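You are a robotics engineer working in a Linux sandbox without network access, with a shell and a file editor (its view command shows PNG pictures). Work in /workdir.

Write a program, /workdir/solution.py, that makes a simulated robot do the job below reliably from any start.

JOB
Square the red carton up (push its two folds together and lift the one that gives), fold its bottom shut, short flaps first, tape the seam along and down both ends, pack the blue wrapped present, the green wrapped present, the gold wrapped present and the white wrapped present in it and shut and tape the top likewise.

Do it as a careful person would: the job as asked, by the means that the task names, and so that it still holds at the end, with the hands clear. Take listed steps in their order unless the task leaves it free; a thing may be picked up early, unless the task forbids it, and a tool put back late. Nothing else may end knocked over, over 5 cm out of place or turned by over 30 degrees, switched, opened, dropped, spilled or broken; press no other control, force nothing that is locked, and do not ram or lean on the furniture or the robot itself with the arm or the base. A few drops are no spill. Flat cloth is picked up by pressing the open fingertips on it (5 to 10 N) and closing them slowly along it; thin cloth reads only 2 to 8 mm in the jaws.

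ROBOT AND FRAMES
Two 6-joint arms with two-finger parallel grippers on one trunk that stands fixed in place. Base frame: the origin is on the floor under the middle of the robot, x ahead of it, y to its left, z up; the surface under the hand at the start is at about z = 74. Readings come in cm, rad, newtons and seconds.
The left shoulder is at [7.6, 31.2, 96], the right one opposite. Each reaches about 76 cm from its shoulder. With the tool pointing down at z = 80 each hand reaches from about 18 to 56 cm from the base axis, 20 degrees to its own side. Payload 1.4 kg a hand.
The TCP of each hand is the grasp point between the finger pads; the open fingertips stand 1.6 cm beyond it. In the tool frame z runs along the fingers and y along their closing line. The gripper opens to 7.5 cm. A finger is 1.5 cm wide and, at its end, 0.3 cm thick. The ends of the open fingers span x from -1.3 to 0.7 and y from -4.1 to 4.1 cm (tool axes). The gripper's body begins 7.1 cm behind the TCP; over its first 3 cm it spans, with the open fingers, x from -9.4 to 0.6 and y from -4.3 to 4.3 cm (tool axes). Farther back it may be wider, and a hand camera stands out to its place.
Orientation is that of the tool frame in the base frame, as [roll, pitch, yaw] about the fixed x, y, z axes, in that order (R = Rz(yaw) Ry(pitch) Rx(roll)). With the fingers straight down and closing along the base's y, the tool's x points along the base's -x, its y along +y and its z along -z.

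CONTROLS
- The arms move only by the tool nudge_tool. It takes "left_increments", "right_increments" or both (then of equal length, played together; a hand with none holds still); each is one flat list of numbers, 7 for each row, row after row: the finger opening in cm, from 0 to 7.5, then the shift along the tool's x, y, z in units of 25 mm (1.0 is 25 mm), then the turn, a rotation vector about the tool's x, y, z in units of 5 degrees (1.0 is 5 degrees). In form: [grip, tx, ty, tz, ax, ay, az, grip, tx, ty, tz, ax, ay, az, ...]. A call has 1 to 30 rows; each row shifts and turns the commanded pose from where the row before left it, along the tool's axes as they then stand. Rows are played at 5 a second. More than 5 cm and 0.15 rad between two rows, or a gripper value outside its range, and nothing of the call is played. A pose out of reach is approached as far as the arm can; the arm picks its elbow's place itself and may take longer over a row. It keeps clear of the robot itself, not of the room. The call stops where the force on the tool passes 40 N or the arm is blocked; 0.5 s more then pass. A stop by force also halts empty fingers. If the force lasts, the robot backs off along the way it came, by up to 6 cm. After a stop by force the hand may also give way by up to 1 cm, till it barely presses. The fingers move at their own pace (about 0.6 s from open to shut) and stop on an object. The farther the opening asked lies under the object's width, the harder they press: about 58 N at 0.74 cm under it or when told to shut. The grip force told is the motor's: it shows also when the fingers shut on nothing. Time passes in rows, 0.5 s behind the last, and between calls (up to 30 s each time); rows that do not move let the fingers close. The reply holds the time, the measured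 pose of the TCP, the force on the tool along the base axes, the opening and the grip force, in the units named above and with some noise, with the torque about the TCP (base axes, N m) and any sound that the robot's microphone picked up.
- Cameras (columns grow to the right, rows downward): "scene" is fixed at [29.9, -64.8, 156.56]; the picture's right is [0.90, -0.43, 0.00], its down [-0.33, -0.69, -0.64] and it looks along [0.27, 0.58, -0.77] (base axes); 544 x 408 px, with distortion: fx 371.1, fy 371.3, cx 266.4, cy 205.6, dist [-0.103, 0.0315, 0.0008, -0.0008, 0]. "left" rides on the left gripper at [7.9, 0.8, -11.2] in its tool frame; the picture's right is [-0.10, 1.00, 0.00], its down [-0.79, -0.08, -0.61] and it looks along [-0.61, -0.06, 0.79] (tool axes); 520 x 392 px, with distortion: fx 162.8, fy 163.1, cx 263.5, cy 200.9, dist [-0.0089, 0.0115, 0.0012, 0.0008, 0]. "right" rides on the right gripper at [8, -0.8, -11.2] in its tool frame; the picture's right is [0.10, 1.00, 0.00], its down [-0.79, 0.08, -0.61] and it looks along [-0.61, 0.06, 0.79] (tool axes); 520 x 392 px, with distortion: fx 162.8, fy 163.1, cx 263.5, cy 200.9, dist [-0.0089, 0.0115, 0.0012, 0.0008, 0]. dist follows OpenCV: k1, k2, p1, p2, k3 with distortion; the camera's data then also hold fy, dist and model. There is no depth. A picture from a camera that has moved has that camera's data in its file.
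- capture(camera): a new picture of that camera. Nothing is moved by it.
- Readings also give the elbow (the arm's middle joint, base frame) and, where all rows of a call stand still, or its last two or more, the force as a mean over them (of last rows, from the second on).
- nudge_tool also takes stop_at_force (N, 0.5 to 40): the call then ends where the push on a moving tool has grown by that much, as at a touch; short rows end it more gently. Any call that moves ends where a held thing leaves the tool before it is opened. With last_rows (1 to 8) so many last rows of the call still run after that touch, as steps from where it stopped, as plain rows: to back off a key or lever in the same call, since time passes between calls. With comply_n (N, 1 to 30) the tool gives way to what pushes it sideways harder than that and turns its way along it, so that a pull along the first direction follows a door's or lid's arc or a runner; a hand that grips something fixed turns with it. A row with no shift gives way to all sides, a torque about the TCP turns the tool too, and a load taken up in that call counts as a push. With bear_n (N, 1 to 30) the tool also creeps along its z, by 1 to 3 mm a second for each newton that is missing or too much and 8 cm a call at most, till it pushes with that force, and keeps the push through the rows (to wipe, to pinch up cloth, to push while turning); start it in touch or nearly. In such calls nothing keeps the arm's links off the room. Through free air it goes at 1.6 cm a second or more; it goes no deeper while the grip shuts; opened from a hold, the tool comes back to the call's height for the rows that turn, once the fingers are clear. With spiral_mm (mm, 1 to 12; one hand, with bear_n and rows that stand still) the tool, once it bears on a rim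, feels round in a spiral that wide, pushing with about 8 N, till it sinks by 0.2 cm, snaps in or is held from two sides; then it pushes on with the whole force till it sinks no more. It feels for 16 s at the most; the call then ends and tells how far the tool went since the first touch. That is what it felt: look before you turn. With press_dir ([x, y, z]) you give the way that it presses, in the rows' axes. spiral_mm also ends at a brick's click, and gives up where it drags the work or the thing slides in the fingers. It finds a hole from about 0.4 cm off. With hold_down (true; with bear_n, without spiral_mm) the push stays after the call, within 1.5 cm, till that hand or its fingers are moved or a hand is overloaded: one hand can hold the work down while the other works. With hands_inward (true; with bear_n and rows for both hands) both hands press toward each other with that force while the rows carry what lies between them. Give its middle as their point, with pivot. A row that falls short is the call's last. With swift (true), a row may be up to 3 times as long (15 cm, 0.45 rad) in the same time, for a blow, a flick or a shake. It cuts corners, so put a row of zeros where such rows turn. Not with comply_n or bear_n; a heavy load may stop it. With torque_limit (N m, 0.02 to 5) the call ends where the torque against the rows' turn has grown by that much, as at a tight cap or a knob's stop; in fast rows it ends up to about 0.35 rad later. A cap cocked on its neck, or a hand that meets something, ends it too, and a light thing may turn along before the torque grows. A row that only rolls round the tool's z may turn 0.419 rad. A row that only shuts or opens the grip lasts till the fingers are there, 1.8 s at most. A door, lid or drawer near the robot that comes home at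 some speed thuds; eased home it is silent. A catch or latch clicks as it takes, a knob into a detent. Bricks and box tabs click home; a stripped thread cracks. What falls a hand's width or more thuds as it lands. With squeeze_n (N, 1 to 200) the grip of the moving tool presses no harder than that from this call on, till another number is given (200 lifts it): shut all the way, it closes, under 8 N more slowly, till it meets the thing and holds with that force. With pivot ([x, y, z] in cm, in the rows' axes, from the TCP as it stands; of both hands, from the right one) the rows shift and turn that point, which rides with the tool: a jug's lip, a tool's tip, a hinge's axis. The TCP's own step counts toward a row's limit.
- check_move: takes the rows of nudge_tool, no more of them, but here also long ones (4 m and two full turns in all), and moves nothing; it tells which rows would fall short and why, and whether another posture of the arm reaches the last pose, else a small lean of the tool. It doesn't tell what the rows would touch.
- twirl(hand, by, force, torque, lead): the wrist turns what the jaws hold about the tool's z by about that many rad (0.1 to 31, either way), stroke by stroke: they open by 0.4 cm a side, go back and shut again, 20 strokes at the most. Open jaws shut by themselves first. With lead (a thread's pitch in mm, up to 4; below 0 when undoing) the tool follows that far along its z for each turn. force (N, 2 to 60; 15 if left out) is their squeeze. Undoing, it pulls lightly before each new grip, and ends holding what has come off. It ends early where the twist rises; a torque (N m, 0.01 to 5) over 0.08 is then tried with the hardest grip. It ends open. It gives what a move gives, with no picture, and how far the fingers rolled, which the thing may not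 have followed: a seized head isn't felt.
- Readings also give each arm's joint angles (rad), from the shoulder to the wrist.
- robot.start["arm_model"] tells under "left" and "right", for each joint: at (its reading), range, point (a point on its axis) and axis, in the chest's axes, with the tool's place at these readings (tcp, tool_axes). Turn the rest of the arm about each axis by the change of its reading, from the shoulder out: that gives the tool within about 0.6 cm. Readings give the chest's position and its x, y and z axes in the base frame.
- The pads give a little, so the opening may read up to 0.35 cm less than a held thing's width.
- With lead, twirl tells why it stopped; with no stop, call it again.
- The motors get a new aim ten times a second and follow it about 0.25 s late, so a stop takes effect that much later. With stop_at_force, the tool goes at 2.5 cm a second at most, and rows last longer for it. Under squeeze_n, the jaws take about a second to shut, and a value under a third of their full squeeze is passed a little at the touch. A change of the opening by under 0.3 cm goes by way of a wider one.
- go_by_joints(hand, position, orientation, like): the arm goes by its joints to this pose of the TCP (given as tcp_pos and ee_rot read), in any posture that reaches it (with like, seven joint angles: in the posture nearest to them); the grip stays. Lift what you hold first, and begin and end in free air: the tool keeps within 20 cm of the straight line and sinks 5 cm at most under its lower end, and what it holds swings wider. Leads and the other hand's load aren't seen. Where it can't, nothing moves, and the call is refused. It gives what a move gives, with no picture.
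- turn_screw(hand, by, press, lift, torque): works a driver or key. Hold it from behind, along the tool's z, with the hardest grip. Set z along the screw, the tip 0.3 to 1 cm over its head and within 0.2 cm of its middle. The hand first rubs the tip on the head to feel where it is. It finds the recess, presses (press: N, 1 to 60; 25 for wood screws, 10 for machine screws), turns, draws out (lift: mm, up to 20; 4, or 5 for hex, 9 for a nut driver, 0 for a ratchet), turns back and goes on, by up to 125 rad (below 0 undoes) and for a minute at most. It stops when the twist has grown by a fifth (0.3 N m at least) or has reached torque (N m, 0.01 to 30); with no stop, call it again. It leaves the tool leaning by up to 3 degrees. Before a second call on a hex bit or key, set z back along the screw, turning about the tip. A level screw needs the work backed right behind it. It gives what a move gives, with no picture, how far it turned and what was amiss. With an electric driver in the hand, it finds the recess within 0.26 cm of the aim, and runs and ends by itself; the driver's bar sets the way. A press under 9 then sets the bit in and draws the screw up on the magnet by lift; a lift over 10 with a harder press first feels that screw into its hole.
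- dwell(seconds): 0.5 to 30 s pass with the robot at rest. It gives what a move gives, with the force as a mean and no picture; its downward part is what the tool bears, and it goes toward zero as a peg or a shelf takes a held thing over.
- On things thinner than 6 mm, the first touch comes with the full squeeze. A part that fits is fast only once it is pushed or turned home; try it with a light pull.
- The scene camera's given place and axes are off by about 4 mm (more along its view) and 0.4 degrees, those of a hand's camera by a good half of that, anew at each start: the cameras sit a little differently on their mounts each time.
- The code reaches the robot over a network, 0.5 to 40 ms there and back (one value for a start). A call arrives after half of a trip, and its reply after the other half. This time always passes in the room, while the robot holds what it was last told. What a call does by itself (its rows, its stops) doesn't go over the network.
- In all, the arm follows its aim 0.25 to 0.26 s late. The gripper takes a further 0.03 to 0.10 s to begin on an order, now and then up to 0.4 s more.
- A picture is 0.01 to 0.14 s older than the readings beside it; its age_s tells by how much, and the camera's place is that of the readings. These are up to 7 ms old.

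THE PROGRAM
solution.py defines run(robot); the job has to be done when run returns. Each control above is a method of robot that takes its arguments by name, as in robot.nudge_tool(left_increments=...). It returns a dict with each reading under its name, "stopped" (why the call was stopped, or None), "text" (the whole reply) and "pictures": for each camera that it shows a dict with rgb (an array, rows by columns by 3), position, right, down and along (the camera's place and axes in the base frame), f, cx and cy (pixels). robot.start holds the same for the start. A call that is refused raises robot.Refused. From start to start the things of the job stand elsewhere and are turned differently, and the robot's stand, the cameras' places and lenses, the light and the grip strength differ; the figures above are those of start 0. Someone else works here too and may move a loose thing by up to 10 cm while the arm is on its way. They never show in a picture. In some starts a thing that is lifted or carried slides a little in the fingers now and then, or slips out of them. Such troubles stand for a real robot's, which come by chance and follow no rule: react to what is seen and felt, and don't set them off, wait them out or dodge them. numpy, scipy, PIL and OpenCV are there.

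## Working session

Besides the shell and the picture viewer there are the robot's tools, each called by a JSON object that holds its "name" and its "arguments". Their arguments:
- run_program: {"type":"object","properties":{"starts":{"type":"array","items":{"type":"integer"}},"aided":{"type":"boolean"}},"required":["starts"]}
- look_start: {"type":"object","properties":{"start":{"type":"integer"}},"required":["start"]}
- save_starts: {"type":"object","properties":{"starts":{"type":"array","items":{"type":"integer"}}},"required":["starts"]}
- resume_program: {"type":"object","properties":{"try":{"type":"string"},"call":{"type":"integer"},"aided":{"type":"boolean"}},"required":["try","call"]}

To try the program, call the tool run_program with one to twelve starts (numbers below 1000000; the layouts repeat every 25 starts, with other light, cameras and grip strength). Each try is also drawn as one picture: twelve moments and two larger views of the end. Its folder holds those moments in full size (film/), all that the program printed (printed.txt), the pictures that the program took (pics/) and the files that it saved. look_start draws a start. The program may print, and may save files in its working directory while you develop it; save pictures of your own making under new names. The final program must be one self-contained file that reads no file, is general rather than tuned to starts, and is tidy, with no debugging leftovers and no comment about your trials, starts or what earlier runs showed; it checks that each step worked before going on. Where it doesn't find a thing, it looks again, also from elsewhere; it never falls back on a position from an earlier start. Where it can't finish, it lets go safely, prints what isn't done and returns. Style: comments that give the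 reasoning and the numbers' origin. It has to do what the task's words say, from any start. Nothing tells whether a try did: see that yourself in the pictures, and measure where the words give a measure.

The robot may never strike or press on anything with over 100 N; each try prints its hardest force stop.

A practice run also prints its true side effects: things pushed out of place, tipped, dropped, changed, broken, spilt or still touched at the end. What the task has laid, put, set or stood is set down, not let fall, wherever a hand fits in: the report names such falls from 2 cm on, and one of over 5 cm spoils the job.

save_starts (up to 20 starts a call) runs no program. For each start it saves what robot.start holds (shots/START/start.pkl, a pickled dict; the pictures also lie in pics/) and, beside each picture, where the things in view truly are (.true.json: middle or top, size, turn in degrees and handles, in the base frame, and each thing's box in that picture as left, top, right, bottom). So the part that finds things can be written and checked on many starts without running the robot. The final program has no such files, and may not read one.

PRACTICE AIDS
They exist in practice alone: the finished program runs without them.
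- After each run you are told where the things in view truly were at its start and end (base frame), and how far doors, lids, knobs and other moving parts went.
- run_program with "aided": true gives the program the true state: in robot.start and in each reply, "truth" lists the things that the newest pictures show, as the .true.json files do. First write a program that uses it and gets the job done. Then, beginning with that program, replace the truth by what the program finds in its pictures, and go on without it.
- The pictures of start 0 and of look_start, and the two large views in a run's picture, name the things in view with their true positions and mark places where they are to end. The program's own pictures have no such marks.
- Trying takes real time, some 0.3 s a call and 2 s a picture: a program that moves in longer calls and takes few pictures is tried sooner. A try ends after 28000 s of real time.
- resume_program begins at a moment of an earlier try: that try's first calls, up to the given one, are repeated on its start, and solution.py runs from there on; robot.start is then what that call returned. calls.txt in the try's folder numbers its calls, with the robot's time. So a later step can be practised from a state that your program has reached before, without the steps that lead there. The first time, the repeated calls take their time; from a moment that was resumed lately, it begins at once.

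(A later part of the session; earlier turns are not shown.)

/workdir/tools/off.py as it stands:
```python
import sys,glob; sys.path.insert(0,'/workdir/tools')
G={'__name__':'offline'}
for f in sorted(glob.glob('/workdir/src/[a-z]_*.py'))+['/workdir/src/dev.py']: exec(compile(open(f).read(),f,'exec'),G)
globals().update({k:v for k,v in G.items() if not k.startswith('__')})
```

```bash
cd /workdir && cat src/h_pack.py src/dev.py src/exp.py && cat tools/mk.sh tools/low.sh tools/logs.sh tools/last.sh
```

```text
# ---------------------------------------------------------------- the presents
SQUEEZE = 20                              # N: holds a present, and does not crush it
MOVING_DIPS, PACKING_DIPS = range(40, 89, 4), range(48, 61, 4)
ZONE = np.hypot(LONG, SHORT) + 3          # the carton is swivelled within this radius


def hand_middle(dip):
    """How far the TCP lies ahead of the middle of the hand's shadow, which begins with the camera."""
    return (8.6 * sin(dip) + 11.8 * cos(dip) + 2 - np.maximum(9.4 * sin(dip) - 7.1 * cos(dip), 3.5)) / 2


def hold_ahead(name, dip):
    """How far ahead of its middle a present is held, so that the hand with it passes the carton's flaps."""
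    return np.maximum(hand_middle(dip) + PRESENTS[name][0][0] / 2 + 1.2 - LONG, 0)


def on_present(job, name, pose, turn, dip, above=0):
    """A hand across a present's width, 1 cm under its top. turn is 0 or 180, for the end from which it comes."""
    heading = pose[2] + turn
    return job.spot(pose, PRESENTS[name][0][2] - 1 + above) + az(heading) * col(hold_ahead(name, dip)), aim(heading, dip)


def holds(job, arm, name, pose, options):
    """Rates ways (turn, dip) of taking a present at a pose."""
    arm.at = O
    return job.rate(arm, [on_present(job, name, pose, *options, above) for above in (0, 3, 7)], 6.4, (name, 'arm'), .6)


def best_hold(job, arm, name, dips):
    options = grid((0, 180), dips)
    score = holds(job, arm, name, job.places[name], options.T) - abs(options[:, 1] - 56) / 100
    return score.max(), options[score.argmax()]


def take_present(job, arm, name, dips):
    """Lifts a present, and returns the hand's dip."""
    for _ in job.until_still(name):
        score, way = best_hold(job, arm, name, dips)
        log('   pick hold', name, arm.name, '%.2f' % score, way)
        if score < -.4:
            raise Trouble('the %s present cannot be reached' % name)
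        job.travel(arm, *on_present(job, name, job.places[name], *way, 7), OPEN)
        job.spy(name, arm)
    pose, size = job.places[name], PRESENTS[name][0]
    way = best_hold(job, arm, name, way[1:])[1]
    job.travel(arm, *on_present(job, name, pose, *way, 6), OPEN)
    x = on_present(job, name, pose, *way)[0]
    arm.move(x + 3.5 * Z, step=1)
    # The jaws have 1 cm to spare on each side, so the way down makes up for the arm's lag.
    arm.move(x - .7 * (arm.point() - arm.aimed()) * [1, 1, 0], step=1)
    arm.move(grip=0, squeeze_n=SQUEEZE)
    note(job, 'took', name, 'gap %.2f' % arm.gap(), f1(pose), present_truth(job, name))
    if abs(arm.gap() - size[1]) > .6:
        raise Trouble('the hand missed the %s present' % name)
    balls = job.spot(pose, 2) + grid(np.linspace(-1, 1, 3) * (size[0] / 2 - 1.5), (-1, 1), [0]) @ rot(Z, pose[2]).T
    arm.carry(np.c_[(balls - x) @ arm.R, [2] * 6])
    del job.things[name]
    if not arm.shift(5 * Z, step=1.5):
        raise Trouble('the %s present was not lifted' % name)
    return way[1]


def release(arm, gap):
    arm.move(force=-1.5 * Z, step=.3)
    arm.move(grip=gap, squeeze_n=200)
    arm.carry()


def packing_pose(job):
    """The carton lies along the right arm for packing."""
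    return np.r_[job.work[:2], job.right.bearing(job.spot(job.work)) - 8]


def off_zone(job, name, poses):
    """How far a present at each of these poses keeps from the place where the carton is worked on."""
    local = ((job.spot(job.work) - job.spot(poses.T))[:, None] @ rot(Z, poses[:, 2]))[:, 0, :2]
    return norm(np.maximum(abs(local) - np.array(PRESENTS[name][0][:2]) / 2, 0)) - ZONE


def free_place(job, arm, name, dip):
    """A place out of the carton's way where this hand can set a present down, at best one from where it can be packed."""
    poses = grid(np.arange(job.front + 4, 62, 1.5), np.arange(-6, job.side - 2, 1.5), range(-90, 91, 15))
    half = np.array(PRESENTS[name][0][:2]) / 2
    inside = np.minimum(poses[:, 0] - job.front - half @ abs(az(poses[:, 2])).T[:2], job.side - poses[:, 1] - half @ abs(az(poses[:, 2])).T[1::-1])
    room = np.min([footprint_room(job, poses, half, (name,)) - 1.5, off_zone(job, name, poses), inside], 0)
    poses, room = poses[room > -1], room[room > -1]
    if not len(poses):
        raise Trouble('there is no room for the %s present' % name)
    score = np.minimum(holds(job, arm, name, poses.T, (0, dip)), .4 + room / 3)
    with_carton = np.clip(beside_carton(job, lambda: holds(job, job.right, name, poses.T, (0, 52))), -.3, .6)
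    score = np.minimum(score, .6) + with_carton * (score > 0) - norm(poses[:, :2] - job.places[name][:2]) / 150
    log('   pick place', name, '%.2f' % score.max(), '%.2f' % with_carton[score.argmax()], poses[score.argmax()])
    return poses[score.argmax()]


def beside_carton(job, rating):
    """A rating with the carton where it will stand for packing."""
    now = job.things['carton']
    job.things['carton'] = [Carton([*packing_pose(job), 90] + [0] * 8, STANDING, job.table).bounds()]
    score = rating()
    job.things['carton'] = now
    return score


def move_present(job, name):
    arm = max(job.left, job.right, key=lambda arm: best_hold(job, arm, name, MOVING_DIPS)[0] + .25 * arm.side)
    job.overlook(job.other(arm))
    dip = take_present(job, arm, name, MOVING_DIPS)
    held = arm.held
    arm.carry()
    pose = free_place(job, arm, name, dip)
    arm.carry(held)
    job.travel(arm, *on_present(job, name, pose, 0, dip, 6))
    arm.move(*on_present(job, name, pose, 0, dip), step=1)
    release(arm, OPEN)
    arm.shift(7 * Z, step=1.5)
    job.note(name, pose)


def clear_table(job):
    """Moves the presents that lie in the carton's way, or that would be out of reach behind it."""
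    for _ in range(2):
        for name in sorted(PRESENTS, key=lambda name: -job.places[name][1]):
            if off_zone(job, name, job.places[name][None])[0] < -1.2 or beside_carton(job, lambda: max(
                    best_hold(job, job.left, name, MOVING_DIPS)[0], best_hold(job, job.right, name, PACKING_DIPS)[0])) < 0:
                move_present(job, name)


def pack(job, name, side):
    """Sets a present down in the far half of the carton, on its left (side 1) or right.

    Hand and camera are almost as long as the carton, and get no present into the near half.
    """
    arm, size = job.right, PRESENTS[name][0]
    for _ in range(2):
        if best_hold(job, arm, name, PACKING_DIPS)[0] < .15:
            move_present(job, name)
    job.overlook(job.left)
    dip = take_present(job, arm, name, PACKING_DIPS)
    floor = size[2] - 1 + 2 * BOARD + job.table - job.carton.rim[2]

    def over(above, tilt=0):
        return job.carton.at(hand_middle(dip - tilt), 3.3 * side, above), aim(job.carton.yaw, dip - tilt)

    # High up the arm cannot point down as steeply; tipped up, the present also passes the flaps' edges sooner.
    tilts = grid(range(0, 17, 2))
    for _ in job.until_still():
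        tilt = job.choose(arm, tilts, lambda tilt: [over(FLAP + 6, tilt)], size[1], ('carton',), tilts[:, 0] / 40)[0]
        job.travel(arm, *over(FLAP + 6, tilt))
        job.look(arm, shift=.7)
    miss = O
    for above, part in ((FLAP + 4.5, 1), (FLAP + 1, .8), (4, .5), (0, 0), (floor + 2, 0), (floor, 0)):
        x, R = over(above, tilt * part)
        arm.move(x - miss, R, step=1)
        note(job, 'down', f1((arm.point() - x) @ rot(Z, job.carton.yaw)), f1(arm.pushing()))
        if (arm.point() - x)[2] > 1.5:
            raise Trouble('the %s present does not go in' % name)
        miss = miss + .6 * (arm.point() - x) * [1, 1, 0]
    release(arm, size[1] + 1)
    note(job, 'packed', present_truth(job, name))
    job.move({arm: [over(floor + 3), over(0), over(4, tilt / 2), over(FLAP + 6, tilt)]}, 1.5)
    del job.places[name]


def pack_all(job):
    swivel(job, packing_pose(job))
    pack(job, 'blue', -1)
    pack(job, 'green', 1)
    swivel(job, packing_pose(job) + [0, 0, 90], 1)
    swivel(job, packing_pose(job), 1)
    pack(job, 'gold', 1)
    pack(job, 'white', -1)


# ---- development only
import pickle, os, copy, glob, time
np.set_printoptions(precision=2, suppress=True, linewidth=170)
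LOG=open('log.txt','w') if __name__!='offline' else None
def log(*a): print(*a,file=LOG,flush=True)
def f1(v,d=1): return ','.join('%.*f'%(d,x) for x in v)
QUIET=[True]
def freeze(b):
    return copy.deepcopy(dict(job={k:v for k,v in b.__dict__.items() if k not in('robot','state','left','right')},arms={a.name:{k:v for k,v in a.__dict__.items() if k!='bot'} for a in (b.left,b.right)}))
def plain(x):
    if isinstance(x,(Box,Carton,Errors)): return {'__c':type(x).__name__,**x.__dict__}
    if isinstance(x,dict): return {k:plain(v) for k,v in x.items()}
    if isinstance(x,list): return [plain(v) for v in x]
    return x
def fancy(x):
    if isinstance(x,dict) and '__c' in x: o=object.__new__(globals()[x['__c']]); o.__dict__.update({k:v for k,v in x.items() if k!='__c'}); return o
    if isinstance(x,dict): return {k:fancy(v) for k,v in x.items()}
    if isinstance(x,list): return [fancy(v) for v in x]
    return x
def thaw(b,d):
    d=fancy(d); b.__dict__.update(d['job'])
    for a in (b.left,b.right): a.__dict__.update(d['arms'][a.name])
class Tap:
    def __init__(s,r): s.r=r; s.start=r.start; s.Refused=r.Refused; s.n=0; s.rec=[]; s.bot=None; s.last=r.start; s.marks={}; s.T={}
    def __getattr__(s,k):
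        def call(**kw):
            before=plain(freeze(s.bot)) if k=='capture' else None
            r=getattr(s.r,k)(**kw); s.n+=1; s.last={**s.last,**r}; b=s.bot
            s.rec.append({**{k:v for k,v in s.last.items() if k!='pictures'},'what':k,'kw':kw if k=='capture' else None,'n':s.n,'job':before})
            extra=[l[:110] for l in r['text'].split('\n') if l and not l.startswith(('time_s','left_','right_','chest','taken','stops so')) and 'allow a turn' not in l]
            if extra: log('   !!',s.n,extra)
            if k=='nudge_tool' and not QUIET[0]:
                b.state=r
                log(s.n,' | '.join('%s %s e %s F %s g%.1f'%(a.name[0],f1(a.point()),f1(a.point()-a.aimed()),f1(a.pushing(),0),a.gap()) for a in (b.left,b.right) if a.name+'_increments' in kw),state(b))
            return r
        return call
    def dump(s): pickle.dump(s.rec,open('rec.pkl','wb')); pickle.dump(s.marks,open('marks.pkl','wb'))
def parts(b): return {t['name'][4:].replace('carton ',''):t for t in b.robot.last.get('truth',[]) if 'red carton' in t['name']}
def true_centre(b):
    T=parts(b)
    for p,q in (('carton','back wall'),('left wall','right wall'),('left wall','back wall')):
        if p in T and q in T and (q!='back wall' or p=='carton'): return (np.array(T[p]['centre'])+T[q]['centre'])/2
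def state(b):
    T=parts(b); c=T.get('carton'); C=true_centre(b)
    if not T: return ''
    return 'T %s/%s r%s %s'%(f1(C) if C is not None else '-','%.0f'%c['yaw'] if c else '-','%.0f'%T['left wall']['now'] if 'left wall' in T else '-',' '.join('%s%.0f'%(''.join(w[0] for w in k.split()[:2]),t['now']) for k,t in sorted(T.items()) if 'flap' in k and abs(t['now'])>2.5))
def note(b,*a): log(b.robot.n,*a,state(b))
def truth(b,name): return [t for t in b.robot.last.get('truth',[]) if t['name']==name]
def shot(b,c): return b.robot.capture(camera=c)['pictures'][c]
def _wrap():
    m,ch,nt=Job.match,Bot.choose,Job.note
    def match(s,views,guesses,doubt):
        t=time.process_time(); r=m(s,views,guesses,doubt); c=r[1]
        log(s.robot.n,'see %s/%.0f r%.0f f%s q%.2f'%(f1(c.centre),c.yaw,c.rack,f1(c.upper,0),r[0]),*['%s %s'%(v.arm.name[0],f1(e)) for v,e in zip(views,r[2][0].reshape(-1,6)) if v.arm],state(s),'%.0fs'%(time.process_time()-t) if time.process_time()-t>2 else ''); return r
    def choose(s,arm,options,poses,gap,ignore=(),cost=0,room=2.):
        sc=s.rate(arm,poses(*options.T),gap,ignore,room); k=np.argmax(sc-cost); log('   pick',sys._getframe(1+(os.getcwd()=='/tmp/dry')).f_code.co_name,arm.name,'%.2f'%sc[k],options[k]); return ch(s,arm,options,poses,gap,ignore,cost,room)
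    Job.match,Bot.choose=match,choose
import sys
_wrap()
def run(robot):
    tap=Tap(robot); b=Job(tap); tap.bot=b; first=0
    if os.getcwd()=='/tmp/dry': robot.setup(b)
    elif RESUME:
        first=RESUME[1]; tap.n,d,_=pickle.load(open(glob.glob('/workdir/runs/%s*/marks.pkl'%RESUME[0])[0],'rb'))[first]; thaw(b,d)
    names=[n for n,_ in PLAN]; first=getattr(robot,'first',first) if os.getcwd()=='/tmp/dry' else first
    try:
        for name,step in PLAN[names.index(first) if first else 0:]:
            tap.marks[name]=(tap.n,plain(freeze(b)),{k:v for k,v in b.state.items() if k!='pictures'}); log('==',name,tap.n,'t%.0f'%b.state['time_s']); step(b)
            if name==LAST: break
        else: name=None
        name=(names+['end'])[names.index(name)+1] if name else 'end'
        tap.marks[name]=(tap.n,plain(freeze(b)),{k:v for k,v in b.state.items() if k!='pictures'}); log('==',name,tap.n,'t%.0f'%b.state['time_s'])
    except Trouble as e:
        log('TROUBLE',e); shot(b,'scene')
        if os.getcwd()=='/tmp/dry': raise
    finally: b.robot.dump()
def gun_truth(b): return ' '.join('T %s/%.0f t%s'%(f1(t['handles'][0]),t['yaw'],t['tilt']) for t in truth(b,'blue tape gun'))
def present_truth(b,n): return ' '.join('T %s/%.0f t%s'%(f1(t['centre']),t['yaw'],t['tilt']) for t in truth(b,'wrapped present') if t['size'][0]==PRESENTS[n][0][0])
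def roller_truth(b):
    T=truth(b,'blue tape gun'); C=true_centre(b)
    if not T or C is None: return ''
    F=rot(Z,b.carton.yaw); return 'T h%.1f c%.1f C %s'%(((T[0]['handles'][0]-C)@F)[1],((T[0]['centre']-C)@F)[1],f1((C-b.carton.centre)@F))
RESUME=None; LAST=None
def turn2(b): turn_over(b,Y,90,b.work+[0,0,15])
def turn3(b):
    turn_over(b,Y,90,b.work+[0,0,25]); n=b.carton.numbers; b.expect(b.carton.changed(upper=[0]*4,lower=[90]*4,stance=STANDING))
PLAN=[('survey',survey),('clear',clear_table),('square',square),('turn1',lambda b:turn_over(b,X,-90,np.r_[b.work[:2],-92])),('swivel',lambda b:swivel(b,b.work)),('shut',shut),
 ('gun',turn_gun),('tape',tape),('turn2',turn2),('turn3',turn3),('pack',pack_all),('swivel2',lambda b:swivel(b,b.work)),('shut2',shut),('tape2',tape),('back',return_gun)]
cd /workdir; cat src/[a-z]_*.py src/dev.py src/exp.py > solution.py; tools/dry.py "$@"; [ -z "$NOPICK" ] && grep -E 'pick|####|DRY' /tmp/dry/log.txt
#!/bin/bash
# low.sh starts... : dry-runs in two processes, shows failures and low ratings
cd /workdir; cat src/[a-z]_*.py src/dev.py src/exp.py > solution.py
tools/dry.py "$@" 2>&1 | cut -c1-170
awk '/####/{printf "\n%s:",$2} /pick place/{printf " [%s>%s]",$3,$4} /pick hold /{if($5<0.3)printf " hold %s %s %s;",$3,$4,$5} /pick/&&$2!="hold"&&$2!="place"{if($4<0.25)printf " %s %s %s;",$2,$3,$4}' /tmp/dry/log.txt; echo
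#!/bin/bash
# logs.sh [grep pattern] : logs of the newest run_program call
cd /workdir; N=$(ls runs | tail -1 | cut -d_ -f1); for R in runs/${N}_*; do echo "#### $R"; cut -c1-200 $R/log.txt | grep -E "${1:-.}"; done
#!/bin/bash
# last.sh ncols scale npics
cd /workdir; R=$(ls -d runs/*|tail -1); cut -c1-220 $R/log.txt | grep -v ' shot '
[ -n "$3" ] && FLIP=1 tools/sheet.py view/a.jpg $1 $2 $(ls $R/pics/*.png | tail -$3)
```

```bash
cd /workdir && cat src/c_see.py; cat tools/vis.py
```

```text
# ---------------------------------------------------------------- seeing

# Tints against the table (see View), and how far from each a pixel still counts for it.
COLOURS = dict(table=(0, 0, -.03, .2), red=(.85, .2, 0, .55), blue=(-.25, .85, -.15, .6), green=(-.7, .1, -.1, .5),
               gold=(-.05, -.28, .06, .27), white=(-.17, .3, .1, .25), steel=(-.6, .8, -.1, .45), orange=(.22, -.4, -.05, .32))


class View:
    """A picture without its lens distortion, and the camera that took it."""

    def __init__(self, picture, pivot=None):
        self.arm = None
        self.focal = np.array([picture['f'], picture.get('fy', picture['f'])])
        self.middle = np.array([picture['cx'], picture['cy']])
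        K = np.array([[self.focal[0], 0, self.middle[0]], [0, self.focal[1], self.middle[1]], [0, 0, 1]])
        dist = np.array(picture.get('dist', np.zeros(5)), float)
        rgb = np.ascontiguousarray(picture['rgb'])
        self.rgb = cv2.undistort(rgb, K, dist).astype(np.float32)
        self.open = cv2.undistort(np.full(rgb.shape[:2], 255, np.uint8), K, dist) == 255
        self.place = np.array(picture['position'], float)
        self.axes = np.column_stack([picture[k] for k in ('right', 'down', 'along')])
        # The camera is off its reading by a shift and a turn about the pivot, and these depend on the robot's errors.
        self.pivot = self.place if pivot is None else pivot
        self.error, self.depends = np.zeros(6), None
        # Colours as log ratios to green, which shade does not change.
        logs = np.log(cv2.GaussianBlur(self.rgb, (0, 0), .7) + 2)
        self.red, self.blue, self.light = logs[..., 0] - logs[..., 1], logs[..., 2] - logs[..., 1], np.exp(logs.max(-1))
        # The bright wood of the table is the reference against colour cast and exposure.
        colour = np.stack([self.red, self.blue, .3 * logs.max(-1)], -1)
        wood = colour[self.open & (abs(self.red - .25) < .15) & (abs(self.blue + .45) < .15) & (self.light > 100)]
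        self.tint = colour - (np.median(wood, 0) if len(wood) > 2000 else [.25, -.45, 1.52])

    def camera(self, error=None):
        error = self.error if error is None else error
        turn = rot(error[3:], 1)
        return self.pivot + error[:3] + turn @ (self.place - self.pivot), turn @ self.axes

    def project(self, points, error=None):
        place, axes = self.camera(error)
        local = (points - place) @ axes
        return self.middle + self.focal * local[..., :2] / np.maximum(local[..., 2:], 1e-3)

    def rays(self, pixels):
        flat = (pixels - self.middle) / self.focal
        return np.concatenate([flat, np.ones_like(flat[..., :1])], -1) @ self.camera()[1].T

    def on_level(self, pixels, z):
        place, rays = self.camera()[0], self.rays(pixels)
        return place + rays * (z - place[2]) / np.minimum(rays[..., 2:], -1e-3)

    def read(self, image, pixels):
        """The image at these pixels; zero outside."""
        u, v = np.moveaxis(np.clip(pixels + 1.5, 0, np.array(image.shape[1::-1]) + 1).astype(int), -1, 0)
        return np.pad(image, [(1, 1)] * 2 + [(0, 0)] * (image.ndim - 2))[v, u]

    def cover(self, centres, radii):
        """Leaves out what these balls may hide."""
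        place = self.camera()[0]
        small = np.moveaxis(np.mgrid[:self.open.shape[0]:4, :self.open.shape[1]:4][::-1], 0, -1) + 1.5
        way = norm(centres - place)
        hidden = (unit(self.rays(small)) @ (centres - place).T > np.sqrt(np.maximum(way ** 2 - radii ** 2, 0))).any(-1)
        self.open &= ~np.kron(hidden, np.ones((4, 4), bool))[:self.open.shape[0], :self.open.shape[1]]

    def hide(self, points, by=2):
        """Leaves out the convex hull of these points."""
        place, axes = self.camera()
        if ((points - place) @ axes[:, 2]).min() > .5:
            hull = cv2.convexHull(self.project(points).round().astype(np.int32))
            self.open &= ~grow(cv2.fillConvexPoly(np.zeros(self.open.shape, np.uint8), hull, 1), by)

    def likeness(self, name):
        """From 1 at this colour down to -1 well away from it; 0 where the view is not open."""
        *colour, radius = COLOURS[name]
        return np.clip(2 - 2 * norm(self.tint - colour) / radius, -1, 1) * self.open

    def carton_mask(self):
        """Red, without ribbons and the small pictures on the leaflet."""
        _, labels, stats, _ = cv2.connectedComponentsWithStats(grow(shrink(self.red > .8, 1), 1).astype(np.uint8))
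        areas = np.r_[0, stats[1:, cv2.CC_STAT_AREA]]
        return (areas > .12 * areas.max())[labels]

    def border(self, mask):
        """Points on the border of a mask, set onto the steepest change of colour, with their outward normals."""
        v, u = np.nonzero(mask & ~shrink(mask, 1) & shrink(self.open, 3))
        soft = cv2.GaussianBlur(mask.astype(np.float32), (0, 0), 1.8)
        normals = -unit(np.stack([np.gradient(soft, axis=a)[v, u] for a in (1, 0)], -1) + 1e-9)
        steps = np.arange(-2, 4.1, .5)
        line = np.stack([u, v], -1)[:, None] + normals[:, None] * col(steps)
        colours = np.stack([map_coordinates(self.rgb[..., c], line.T[::-1], order=1, mode='nearest').T for c in range(3)], -1)
        change = norm(np.diff(colours, axis=1)) ** 3 + 1e-9
        return line[:, 0] + normals * col(change @ (steps[:-1] + 2.25) / change.sum(1)), normals


def shrink(mask, by):
    return cv2.erode(mask.astype(np.uint8), np.ones((2 * by + 1,) * 2), borderValue=0) > 0


def grow(mask, by):
    return cv2.dilate(mask.astype(np.uint8), np.ones((2 * by + 1,) * 2)) > 0


def hits(solid, origin, rays):
    """Which rays meet a solid: boxes given as centres, axes and half sizes."""
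    centres, axes, half = solid
    start, way = np.einsum('bi,bij->bj', origin - centres, axes), np.einsum('ni,bij->nbj', rays, axes) + 1e-12
    near, far = (-start - np.sign(way) * half) / way, (-start + np.sign(way) * half) / way
    return (np.maximum(near.max(-1), 0) < far.min(-1)).any(-1)


def edge_marks(solid, spacing):
    """Marks along the boxes' edges: which box, where in it (-1 to 1), and along which of its axes."""
    marks = []
    for box, half in enumerate(solid[2]):
        for axis in np.nonzero(half > .5)[0]:
            count = int(2 * half[axis] / spacing) + 1
            marks += [(box, *np.roll([(2 * k + 1) / count - 1, a, b], axis), axis)
                      for k in range(count) for a in (-1, 1) for b in (-1, 1)]
    marks = np.array(marks)
    return marks[:, 0].astype(int), marks[:, 1:4], marks[:, 4].astype(int)


def marked(solid, box, where):
    return solid[0][box] + np.einsum('nij,nj->ni', solid[1][box], where * solid[2][box])


def outline(view, solid, marks):
    """The marks that lie on the solid's outline in open parts of the picture, with their outward normals."""
    box, where, axis = marks
    points, place = marked(solid, box, where), view.camera()[0]
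    pixels = view.project(points)
    seen = np.nonzero(view.read(view.open, pixels))[0]
    along = view.project(points + .05 * solid[1][box, :, axis])[seen] - pixels[seen]
    normals = unit(along[:, ::-1] * [1, -1] + 1e-12)
    sides = [hits(solid, place, view.rays(pixels[seen] + s * normals)) for s in (-.4, .4)]
    edge = sides[0] != sides[1]
    return seen[edge], (normals * col(2. * sides[0] - 1))[edge]


def fit(shape, guess, doubt, views, borders, errors, spacing=1.2, reach=14):
    """Fits the outline of shape(numbers), and the cameras' errors, to borders in the pictures.

    errors: what is known of the latter, as mean and covariance.
    Returns the numbers, the share of the outline that has found a border, and the errors anew.
    """
    guess, doubt = np.array(guess, float), np.array(doubt, float)
    free = np.nonzero(doubt)[0]
    numbers, marks = guess.copy(), edge_marks(shape(guess), spacing)
    trust = block_diag(np.diag(1 / doubt[free]), np.linalg.inv(np.linalg.cholesky(errors[1])))
    before = np.r_[guess[free], errors[0]]
    now = before.copy()
    # A border that runs across the outline counts as 40 pixels away.
    trees = [cKDTree(np.c_[points, 28 * normals]) for points, normals in borders]
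    for scale in np.r_[np.geomspace(reach, 1.5, 9), 1.5, 1.5]:
        solid = shape(numbers)
        varied = [shape(numbers + .02 * np.eye(len(guess))[k]) for k in free]
        rows, misses, found, shown = [trust], [trust @ (before - now)], 0, 0
        for k, (view, (points, _), tree) in enumerate(zip(views, borders, trees)):
            view.error = now[len(free) + 6 * k:][:6]
            on, normals = outline(view, solid, marks)
            shown += len(on)
            if len(on) == 0 or len(points) == 0:
                continue
            box, where = marks[0][on], marks[1][on]
            spots = marked(solid, box, where)
            pixels = view.project(spots)
            gap = points[tree.query(np.c_[pixels, 28 * normals])[1]] - pixels
            moved = np.tile(pixels, (len(now), 1, 1))
            for j, other in enumerate(varied):
                moved[j] = view.project(marked(other, box, where))
            for j in range(6):
                moved[len(free) + 6 * k + j] = view.project(spots, view.error + .02 * np.eye(6)[j])
            # Neighbouring marks err alike, so each counts as good to only three times the scale.
            weight = 1 / (1 + (norm(gap) / (1.5 * scale)) ** 2) / (2 * scale ** .5)
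            rows.append(((moved - pixels) * normals).sum(-1).T / .02 * col(weight))
            misses.append((gap * normals).sum(-1) * weight)
            found += (norm(gap) < 2.5).sum()
        rows = np.vstack(rows)
        covariance = np.linalg.inv(rows.T @ rows)
        now = now + covariance @ rows.T @ np.concatenate(misses)
        numbers[free] = now[:len(free)]
    # A guess that puts the outline out of sight gets no credit for it.
    return numbers, found / (shown + 10), (now[len(free):], covariance[len(free):, len(free):])


def patch(middle, first, second, colour, spacing=.7):
    """Marks (place, normal, colour, area) on a rectangle with these half sides; it faces first x second."""
    counts = [int(2 * norm(side) / spacing) + 1 for side in (first, second)]
    spots = grid(*[(2 * np.arange(n) + 1) / n - 1 for n in counts]) @ [first, second] + middle
    facing = np.cross(first, second)
    return [(*spot, *unit(facing), list(COLOURS).index(colour), 4 * norm(facing) / len(spots)) for spot in spots]


def locate(views, marks, poses, table):
    """The pose (x, y, yaw) on the table, near one of those given, at which coloured marks suit the pictures best."""
    marks = np.random.default_rng(0).permutation(np.array(marks))
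    used, colour = np.unique(marks[:, 6].astype(int), return_inverse=True)
    sharp = [np.stack([view.likeness(list(COLOURS)[k]) for k in used], -1).astype(np.float32) for view in views]
    soft = [cv2.GaussianBlur(likeness, (0, 0), 1.2).reshape(likeness.shape) for likeness in sharp]

    def scores(poses, maps, some=slice(None)):
        turns, total = np.swapaxes(rot(Z, poses[:, 2]), 1, 2), 0
        points = marks[some, :3] @ turns + np.c_[poses[:, :2], np.full(len(poses), table)][:, None]
        for view, likeness in zip(views, maps):
            # A mark counts by the area that it shows to the camera.
            shown = np.maximum(((marks[some, 3:6] @ turns) * unit(view.camera()[0] - points)).sum(-1), 0) * marks[some, 7]
            found = np.take_along_axis(view.read(likeness, view.project(points)), colour[some][None, :, None], -1)
            kinds = np.eye(len(used))[colour[some]]
            sums, areas = (shown * found[..., 0]) @ kinds, shown @ kinds + 1e-9
            # One colour alone is not enough: much in the room is plain white.
            total += sums.sum(-1) / areas.sum(-1) + .5 * np.minimum((sums / areas).min(-1) + .3, 0)
        return total / len(views)

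    poses = poses[np.argsort(-scores(poses, soft, slice(48)))[:600]]
    for step, keep in ((.5, 12), (.3, 6), (.15, 3), (.08, 1)):
        best = poses[np.argsort(-scores(poses, soft))[:keep]]
        poses = (best[:, None] + step * grid(*[(-1, 0, 1)] * 2, (-10, -5, 0, 5, 10))).reshape(-1, 3)
    final = scores(poses, sharp)
    return poses[final.argmax()], final.max()


def table_edge(views, inner, outwards):
    """How far the table goes on from a row of points on it: to the first change of tint all along the row, or out of sight."""
    ways, change, seen = np.arange(0, 30, .25), 0, 0
    for view in views:
        pixels = view.project(inner + col(ways)[:, None] * outwards)
        tints, known = view.read(view.tint, pixels), view.read(view.open, pixels)
        known = known[4:] & known[:-4]
        # The grain changes the tint by about 0.05, the edge by over 0.15 even against a wooden floor.
        change += (np.minimum(norm(tints[4:] - tints[:-4]) / .15, 1) * known).sum(1)
        seen += known.sum(1)
    share = change / (seen + 8)
    first = np.argmax(share > .68)
    return ways[2 + first + share[first:first + 5].argmax()] if share.max() > .68 else ways[np.argmin(seen > 8)]


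# ---------------------------------------------------------------- the things
# Size, wrapping and ribbon, in the order in which the job names them.
PRESENTS = dict(blue=((11.5, 5.2, 3.8), 'gold'), green=((8.5, 5.5, 4), 'red'),
                gold=((7, 5, 3.4), 'blue'), white=((7.5, 5.4, 4), 'red'))
RIBBON = .9
LEAFLET = np.array([19.3, 42, 26.5])     # it stands like a tent, with its ridge over the middle
# The gun from the middle of its handle: x towards the roller, y towards the roll, z across.
ROLL, ROLLER, GUN_HALF = np.array([12.4, 2.45, 0]), np.array([23.4, -3.3, 0]), 2.9
HANDLE, HUB = np.array([6, 1.05, 1.0]), 3.65


def present_marks(name):
    size, ribbon = PRESENTS[name]
    a, b, c = np.diag(size) / 2
    marks = []
    # The ribbon crosses on the top and runs down the middle of each side. It is thin, so it counts double.
    for middle, u, v in ((2 * c, a, b), (c + a, b, c), (c - a, -b, c), (c + b, -a, c), (c - b, a, c)):
        du, dv = unit(u) * RIBBON / 2, unit(v) * RIBBON / 2 * (v is b)
        marks += 2 * (patch(middle, du, v, ribbon, 1) + (patch(middle, u, dv, ribbon, 1) if v is b else []))
        for i, j in grid((-1, 1), (-1, 1)):
            marks += patch(middle + i * (u + du) / 2 + j * (v + dv) / 2, (u - du) / 2, (v - dv) / 2, name, .9)
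    return marks


def gun_marks():
    top = 2 * GUN_HALF * Z
    return (patch(Z * (GUN_HALF + HANDLE[2]) + X, X * HANDLE[0], Y * HANDLE[1], 'steel', 1) * 2
            + patch(ROLL + top, 2.6 * X, 2.6 * Y, 'steel', 1)
            + [m for a in range(0, 360, 20) for m in patch(ROLL + top + 4.6 * az(a), .6 * X, .6 * Y, 'orange', 2)])


def leaflet_marks():
    """The white margin along its lower edge, the reddest pictures above that, and table before and beside it."""
    up, half = unit(LEAFLET * [.5, 0, 1]), LEAFLET[1] / 2 * Y
    return (patch(1.2 * up, up, half, 'white', 1) + patch(-.9 * X, .8 * X, half, 'table', 1)
            + [m for y in (-5.3, -15.8) for m in patch(7.3 * up + y * Y, 2.2 * up, 2.8 * Y, 'red', 1) * 2]
            + [m for s in (1, -1) for m in patch(s * (half + 1.5 * Y) + .5 * X, .5 * X, 1.5 * Y, 'table', 1) * 4])


# ---------------------------------------------------------------- the carton
# Inner half length and width, half heights of the long and the short walls, flap and board, as on the carton.
LONG, SHORT, WALLS, FLAP, BOARD = 11., 8., (5.05, 4.7), 8., .35
STANDING, ON_LONG_WALL, ON_SHORT_WALL = np.eye(3), rot(X, 90), rot(Y, 90)


def carton_solid(numbers, stance, table):
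    """The twelve boards. numbers: x, y, yaw, the angle between the walls, four upper and four lower flaps.

    The walls and flaps go round from the long one at -y by way of the short one at +x.
    """
    corners = col([-1, 1, 1, -1]) * LONG * X + col([-1, -1, 1, 1]) * SHORT * az(numbers[3])
    along = unit(np.roll(corners, -1, 0) - corners)
    out, length, height = np.cross(along, Z), np.tile([LONG, SHORT], 2), np.tile(WALLS, 2)
    middle = corners + along * col(length) + out * BOARD / 2
    centres, ups = [middle], [np.tile(Z, (4, 1))]
    for end, angles in ((Z, numbers[4:8]), (-Z, numbers[8:12])):
        ups.append(end * col(cos(angles)) - out * col(sin(angles)))
        centres.append(middle + end * col(height) + ups[-1] * FLAP / 2)
    ups, along = np.vstack(ups), np.tile(along, (3, 1))
    turn = rot(Z, numbers[2]) @ stance
    centres, axes = np.vstack(centres) @ turn.T, turn @ np.stack([along, np.cross(ups, along), ups], -1)
    half = np.c_[np.r_[length, length - .25, length - .25], [BOARD / 2] * 12, np.r_[height, [FLAP / 2] * 8]]
    lowest = (centres[:, 2] - (abs(axes[:, 2]) * half).sum(-1)).min()
    return centres + [numbers[0], numbers[1], table - lowest], axes, half


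class Carton:
    def __init__(self, numbers, stance, table):
        self.numbers, self.stance, self.table = np.array(numbers, float), stance, table
        self.solid = carton_solid(self.numbers, stance, table)
        self.centre, self.yaw, self.rack = self.solid[0][:4].mean(0), self.numbers[2], self.numbers[3]
        self.upper, self.axes = self.numbers[4:8], rot(Z, self.yaw) @ stance
        self.rim = self.centre + WALLS[0] * Z

    def changed(self, pose=None, rack=None, upper=None, lower=None, stance=None):
        numbers = self.numbers.copy()
        for where, new in ((slice(0, 3), pose), (3, rack), (slice(4, 8), upper), (slice(8, 12), lower)):
            if new is not None:
                numbers[where] = new
        return Carton(numbers, self.stance if stance is None else stance, self.table)

    def at(self, along=0, across=0, above=0):
        """A point from the middle of the standing carton's rim: along the seam, to its left, and upwards."""
        return self.rim + az(self.yaw) * col(along) + az(self.yaw + 90) * col(across) + Z * col(above)

    def boards(self):
        return [Box(centre, axes, 2 * half) for centre, axes, half in zip(*self.solid)]

    def bounds(self):
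        corners = (np.vstack([board.corners() for board in self.boards()]) - self.centre) @ self.axes
        return Box(self.centre + self.axes @ (corners.min(0) + corners.max(0)) / 2, self.axes, np.ptp(corners, axis=0))
import sys; sys.path.insert(0,'/workdir/tools')
from off import *; import off,json,glob,pickle,os
def pic(f):
    f=f[:-4] if f.endswith('.png') else f
    c=json.load(open(f+'.json')); c['rgb']=cv2.imread(f+'.png')[:,:,::-1]; return c
def recs(run): return {x['n']:x for x in pickle.load(open(glob.glob('/workdir/runs/%s*/rec.pkl'%run)[0],'rb'))}
def tpose(x,h): return np.array(x[h+'_tcp_pos']),Rotation.from_euler('xyz',x[h+'_ee_rot']).as_matrix()
def draw(v,solid,spacing=.6,border=None):
    im=v.rgb[:,:,::-1].astype(np.uint8).copy(); im[~v.open]=im[~v.open]//2+np.array([60,0,0],np.uint8)
    if border is not None:
        for p in border[0].round().astype(int): cv2.circle(im,tuple(map(int,p)),0,(255,255,0))
    for s in (solid if isinstance(solid,list) else [solid]):
        m=edge_marks(s,spacing); on,_=outline(v,s,m)
        for p in v.project(marked(s,m[0][on],m[1][on])): cv2.circle(im,(int(p[0]+.5),int(p[1]+.5)),1,(0,255,0),-1)
    return im
def mont(ims,cols,sc=1,out='/workdir/view/a.jpg'):
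    ims=[cv2.resize(i,None,fx=sc,fy=sc,interpolation=cv2.INTER_AREA if sc<1 else cv2.INTER_CUBIC) for i in ims]
    H=max(i.shape[0] for i in ims);W=max(i.shape[1] for i in ims); ims=[cv2.copyMakeBorder(i,0,H-i.shape[0],0,W-i.shape[1],0) for i in ims]
    while len(ims)%cols: ims.append(ims[0]*0)
    cv2.imwrite(out,np.vstack([np.hstack(ims[i:i+cols]) for i in range(0,len(ims),cols)]),[1,90])
def hand_mask(v,p,R,gap):
    """own gripper"""
    v.open&=~grow((abs(v.red)<.3)&(abs(v.blue)<.27)&(v.light<125)&(np.arange(v.red.shape[0])[:,None]>165),1)
def replay_view(run,n):
    """the View of capture n of a run, with the job as it stood"""
    R=recs(run); d=glob.glob('/workdir/runs/%s*'%run)[0]; caps=[k for k in sorted(R) if R[k]['what']=='capture']; fs=sorted(glob.glob(d+'/pics/*.png')); fs=fs[len(fs)-len(caps):]
    x=R[n]; cam=x['kw']['camera']
    class P:
        start=x; n=0; last=x
        def capture(s,camera): return {**x,'pictures':{camera:pic(fs[caps.index(n)])}}
    j=Job(P()); thaw(j,x['job']); return j,j.view(None if cam=='scene' else getattr(j,cam))
off.G['log']=lambda *a:None
```

```bash
cd /workdir && tools/logs.sh | cut -c1-170 | awk 'NR<=130'; cat tools/dry.py tools/dry_patch.py tools/off.py
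```

```text
#### runs/052_start101
== survey 0 t0
5 see 51.5,-31.2,74.6/-78 r2 f0,0,0,0 q0.81 l 0.3,-0.4,0.5,-1.1,-1.5,-1.7 r 0.1,-0.0,-0.4,-1.1,0.2,3.5 T 51.2,-31.1,74.7/-78 r2  
   pick hover right 1.00 [66.]
8 see 51.5,-31.1,74.6/-78 r2 f0,0,0,0 q0.74 r -0.3,-0.1,-0.3,-0.4,0.8,3.7 T 51.2,-31.1,74.7/-78 r2  
   pick hover left 1.00 [66.]
11 see 51.5,-31.1,74.6/-78 r2 f0,0,0,0 q0.83 l 0.3,-0.3,0.5,-0.9,-1.2,-1.6 T 51.2,-31.1,74.7/-78 r2  
== clear 11 t10
   pick hold blue left 1.00 [180.  56.]
18 took blue gap 5.19 36.9,3.6,166.4 T 36.1,3.9,75.9/-13 t0 T 51.2,-31.1,74.7/-78 r2 
   pick place blue 1.18 0.60 [35.49  6.   15.  ]
   pick hold white left 1.00 [180.  56.]
31 took white gap 5.43 50.3,0.1,112.0 T 49.3,0.7,76.0/114 t0 T 51.2,-31.1,74.7/-78 r2 
   pick place white 1.10 0.60 [45.99 15.   60.  ]
== square 37 t55
45 see 42.7,-24.8,74.6/-100 r2 f0,0,0,0 q0.86 l -0.0,-0.3,0.4,-0.5,-1.4,-1.5 r -0.3,-0.2,-0.3,-1.6,1.1,3.2 T 42.3,-24.9,74.7/-100 r2  
53 see 36.9,-24.6,74.6/-99 r2 f0,0,0,0 q0.85 l -0.1,-0.3,0.4,-0.9,-1.6,-1.7 r -0.3,-0.2,-0.3,-1.6,1.1,3.3 T 36.5,-24.5,74.7/-99 r2  
61 see 36.4,-24.3,74.6/-100 r2 f0,0,0,0 q0.89 l -0.2,-0.3,0.3,-0.7,-1.5,-1.5 r -0.3,-0.2,-0.3,-1.5,1.2,3.2 T 36.2,-24.3,74.7/-100 r2  
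69 see 36.2,-24.4,74.6/-99 r2 f0,0,0,0 q0.86 l -0.2,-0.3,0.3,-1.0,-1.7,-1.8 r -0.3,-0.2,-0.2,-1.6,1.1,3.3 T 35.9,-24.3,74.7/-99 r2  
77 see 36.0,-24.0,74.6/-101 r2 f0,0,0,0 q0.86 l -0.2,-0.2,0.3,-0.9,-1.6,-1.5 r -0.3,-0.3,-0.2,-1.6,1.2,3.2 T 35.7,-24.0,74.7/-101 r2  
85 see 35.8,-23.9,74.6/-101 r2 f0,0,0,0 q0.87 l -0.2,-0.2,0.3,-1.0,-1.7,-1.6 r -0.3,-0.3,-0.2,-1.7,1.1,3.2 T 35.6,-24.0,74.7/-101 r2  
93 see 35.8,-23.8,74.6/-102 r2 f0,0,0,0 q0.84 l -0.2,-0.2,0.3,-1.0,-1.7,-1.6 r -0.4,-0.2,-0.3,-1.6,1.2,3.3 T 35.5,-23.8,74.7/-102 r2  
101 see 35.8,-23.8,74.6/-102 r2 f0,0,0,0 q0.83 l -0.2,-0.2,0.3,-1.1,-1.8,-1.7 r -0.4,-0.2,-0.2,-1.6,1.3,3.3 T 35.5,-23.8,74.7/-102 r2  
   pick square left 0.91 [-2.    0.15]
   pick square right 0.91 [0.   0.15]
106 see 35.6,-23.7,74.6/-102 r2 f0,0,0,0 q0.80 l 0.0,-0.1,0.3,-1.4,-2.8,-1.7 r -0.1,-0.2,-0.3,-0.1,-2.2,2.8 T 35.5,-23.8,74.7/-102 r2  
114 see 37.5,-23.9,74.6/-101 r2 f0,0,0,0 q0.87 l -0.1,-0.2,0.2,-1.1,-1.8,-1.7 r -0.3,-0.2,-0.3,-1.5,1.0,3.2 T 37.2,-24.0,74.7/-101 r2  
   pick square left 0.91 [-2.    0.15]
   pick square right 0.91 [0.   0.15]
119 see 37.3,-23.9,74.6/-101 r2 f0,0,0,0 q0.82 l 0.1,-0.0,0.2,-1.5,-3.0,-1.8 r -0.1,-0.2,-0.4,0.0,-2.3,2.8 T 37.2,-24.0,74.7/-101 r2  
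140 see 39.1,-14.9,82.3/-99 r93 f0,0,0,0 q0.79 l 0.2,-0.4,0.3,-1.2,-1.7,-2.1 r 0.0,-0.4,-0.2,-1.0,0.2,3.5 T 38.8,-15.1,82.3/-99 r92  
== turn1 140 t238
   pick turn_over left 1.00 [30. 35. 25.  1.]
   pick turn_over right 0.29 [20. 25. 45. -1.]
146 see 39.4,-15.4,82.3/-100 r93 f0,0,0,0 q0.83 l -0.4,0.2,0.7,-0.4,-2.9,-1.4 r -0.2,0.2,-0.4,-1.3,-3.2,0.5 T 38.8,-15.1,82.3/-99 r92  
154 see 46.4,-12.6,87.0/-63 r79 f0,0,0,0 q0.37 l 0.4,0.1,-0.2,-1.4,-3.4,-0.8 r -1.1,0.5,0.2,1.5,-1.4,2.8 T 46.6,-12.9,87.1/-63 r65  4s
TROUBLE the carton is not as expected
#### runs/052_start107
== survey 0 t0
5 see 34.2,-25.6,74.6/-93 r2 f0,0,0,0 q0.86 l -0.9,0.9,-1.0,2.6,3.3,-0.4 r 0.2,-0.5,-0.0,-2.1,-0.3,1.5 T 34.2,-25.6,74.7/-93 r2  
   pick hover right 1.00 [66.]
8 see 34.2,-25.6,74.6/-93 r2 f0,0,0,0 q0.78 r 0.0,-0.3,-0.0,-1.8,0.4,1.6 T 34.2,-25.6,74.7/-93 r2  
   pick hover left 1.00 [66.]
11 see 34.2,-25.6,74.6/-93 r2 f0,0,0,0 q0.87 l -0.7,1.3,-1.2,3.0,3.1,-0.3 T 34.2,-25.6,74.7/-93 r2  
== clear 11 t10
   pick hold blue left 1.00 [180.  56.]
18 took blue gap 5.18 34.6,4.6,67.7 T 36.0,4.7,75.9/-112 t0 T 34.2,-25.6,74.7/-93 r2 
   pick place blue 1.19 0.60 [34.24  6.   15.  ]
== square 24 t39
32 see 31.2,-24.1,74.6/-100 r2 f0,0,0,0 q0.87 l 0.1,1.8,-1.8,4.4,1.3,-0.3 r -0.0,-0.4,-0.0,-2.2,0.4,1.1 T 31.6,-24.0,74.7/-101 r2  
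40 see 31.1,-24.1,74.6/-99 r2 f0,0,0,0 q0.82 l 0.1,1.8,-1.8,4.4,1.5,-0.4 r -0.0,-0.4,0.0,-2.2,0.3,1.0 T 31.4,-24.0,74.7/-100 r2  
48 see 31.2,-24.0,74.6/-101 r2 f0,0,0,0 q0.84 l 0.1,1.8,-1.8,4.3,1.6,-0.4 r -0.0,-0.4,0.1,-2.2,0.3,0.9 T 31.4,-24.0,74.7/-101 r2  
56 see 31.1,-24.0,74.6/-100 r2 f0,0,0,0 q0.84 l 0.1,1.8,-1.8,4.4,1.6,-0.5 r -0.1,-0.3,0.1,-2.2,0.2,1.0 T 31.3,-24.0,74.7/-100 r2  
64 see 31.1,-23.8,74.6/-102 r2 f0,0,0,0 q0.86 l 0.0,1.8,-1.8,4.3,1.7,-0.5 r -0.1,-0.3,0.1,-2.2,0.3,0.9 T 31.5,-23.8,74.7/-102 r2  
72 see 31.1,-23.9,74.6/-100 r2 f0,0,0,0 q0.83 l 0.1,1.8,-1.8,4.4,1.6,-0.5 r -0.1,-0.3,0.1,-2.3,0.2,0.8 T 31.3,-24.0,74.7/-101 r2  
80 see 30.9,-23.9,74.6/-99 r2 f0,0,0,0 q0.86 l 0.1,1.8,-1.8,4.4,1.6,-0.5 r -0.1,-0.3,0.1,-2.3,0.2,0.8 T 31.1,-23.9,74.7/-100 r2  
88 see 33.6,-23.9,74.6/-98 r2 f0,0,0,0 q0.83 l 0.1,1.8,-1.8,4.3,1.8,-0.4 r -0.1,-0.2,0.1,-2.2,0.1,0.8 T 33.9,-23.9,74.7/-99 r2  
   pick square left 0.91 [-2.    0.15]
   pick square right 0.91 [-2.    0.15]
93 see 33.5,-23.6,74.6/-98 r2 f0,0,0,0 q0.78 l -0.4,1.4,-1.2,2.1,2.4,-0.6 r -0.3,-0.3,-0.4,-2.0,-0.2,2.9 T 33.9,-23.9,74.7/-99 r2  
114 see 35.1,-13.6,82.0/-102 r72 f0,0,0,0 q0.80 l -0.6,1.0,-1.1,2.6,3.8,-0.8 r -0.0,-0.5,0.0,-2.6,-0.3,1.4 T 35.4,-13.4,82.0/-102 r73  
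TROUBLE the carton did not stay square
#!/usr/bin/env python3
"""dry.py [survey number] : plays solution.py on ideal arms; pictures show what is expected"""
import sys,os,pickle,numpy as np,glob,time
sys.path.insert(0,'/workdir/tools'); from scipy.spatial.transform import Rotation as Rot
os.makedirs('/tmp/dry',exist_ok=True); os.chdir('/tmp/dry')
M={'__name__':'dry'}; exec(compile(open('/workdir/solution.py').read(),'/workdir/solution.py','exec'),M)
Job=M['Job']
def look(s,*arms,guesses=(),**k): return [None]*(len(arms)+1)
Job.look=look; Job.find=lambda s,*a,**k:True; Job.view=lambda s,a=None:None
exec(open('/workdir/tools/dry_patch.py').read(),M)
class Fake:
    Refused=RuntimeError
    def __init__(s,d,state,first):
        s.d,s.first=d,first; s.start=dict(state,text='',stopped=None); s.start.pop('truth',None); s.r=dict(s.start); s.r['time_s']=0
    def setup(s,b): s.bot=b; M['thaw'](b,s.d)
    def capture(s,camera): return dict(s.r,pictures={camera:{}})
    def dwell(s,seconds): return s.r
    def nudge_tool(s,**k):
        s.r=dict(s.r)
        for a in (s.bot.left,s.bot.right):
            h=a.name
            if h+'_increments' not in k: continue
            p,R=M['forward'](a.side,a.angles(a.p,a.R)[0])[:2]; s.r.update({h+'_tcp_pos':p,h+'_ee_rot':Rot.from_matrix(R).as_euler('xyz'),h+'_finger_gap':max(a.grip,getattr(a,'dry_gap',0))})
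        s.r['time_s']+=.5+.2*len(list(k.values())[0])/7
        return s.r
def one(f):
    try: t0=time.time(); M['run'](f); print('dry ok sim %.0f cpu %.1f'%(f.r['time_s'],time.time()-t0))
    except Exception as e:
        import traceback; print(''.join('  line %d %s\n'%(f.lineno,f.line[:140]) for f in traceback.extract_tb(e.__traceback__) if f.filename.endswith('solution.py') and f.name not in('play','row','move','shift','run')),repr(e))
if len(sys.argv)>1:
    for k in sys.argv[1:]:
        M['log']('#### ',k); print(k,end=' ')
        if k.isdigit(): one(Fake(*pickle.load(open('/workdir/view/surveys.pkl','rb'))[int(k)],'clear'))
        else:
            run,step=k.split(':'); n,d,st=pickle.load(open(glob.glob('/workdir/runs/%s*/marks.pkl'%run)[0],'rb'))[step]; one(Fake(d,st,step))
elif M['RESUME']:
    run,step=M['RESUME']; n,d,st=pickle.load(open(glob.glob('/workdir/runs/%s*/marks.pkl'%run)[0],'rb'))[step]; print('resume at call',n); one(Fake(d,st,step))
_route=Bot.route
def why(s,arm,q,gap):
    c,r=arm.balls(q,gap); out=[('table',c[:,2]-s.table-r)]+[(k,b.distance(c)-r) for k,bs in {**s.things,'stand':STAND}.items() for b in bs]
    o=s.other(arm); out+=[('arm%d'%i,norm(c-a)-b-r) for i,(a,b) in enumerate(zip(*o.balls(o.joints(),o.grip)))]
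    k,d=min(out,key=lambda x:x[1].min()); return '%s/ball%d %.1f'%(k,d.argmin(),d.min())
def route(s,arm,goal,gap):
    try: return _route(s,arm,goal,gap)
    except Trouble: log('DRY route',[why(s,arm,mix(arm.joints(),goal,t),gap) for t in (0,.2,.4,.6,.7,.8,.9,1)]); raise
Bot.route=route
_choose=Bot.choose
def choose(s,arm,options,poses,gap,ignore=(),cost=0,room=2.):
    sc=s.rate(arm,poses(*options.T),gap,ignore,room); k=np.argmax(sc-cost)
    if sc[k]<.4:
        T=s.things; s.things={a:b for a,b in T.items() if a not in ignore}
        log('DRY why',*['[m%.2f %s]'%(m,why(s,arm,q,gap)) for q,m in [arm.angles(x-R@arm.at,R) for x,R,*_ in poses(*options[k])]]); s.things=T
    return _choose(s,arm,options,poses,gap,ignore,cost,room)
Bot.choose=choose
_spy=lambda s,name,arm: setattr(arm,'dry_gap',2.1 if name=='gun' else PRESENTS[name][0][1])
Job.spy=_spy
_carry=Arm.carry
def carry(s,balls=(),load=(0,O)):
    _carry(s,balls,load)
    if not len(balls): s.dry_gap=0
Arm.carry=carry
_go=Roller.go
def go(s,along,above,slope,*a,**k):
    x,z=_go(s,along,above,slope,*a,**k); s.job.heard='snap' if slope>49 else ''
    return (x-1.5 if above>1 and x>12 and slope==62 else x),(z-1.5 if along<-11 and z>0 else z)
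Roller.go=go
import sys,glob; sys.path.insert(0,'/workdir/tools')
G={'__name__':'offline'}
for f in sorted(glob.glob('/workdir/src/[a-z]_*.py'))+['/workdir/src/dev.py']: exec(compile(open(f).read(),f,'exec'),G)
globals().update({k:v for k,v in G.items() if not k.startswith('__')})
```

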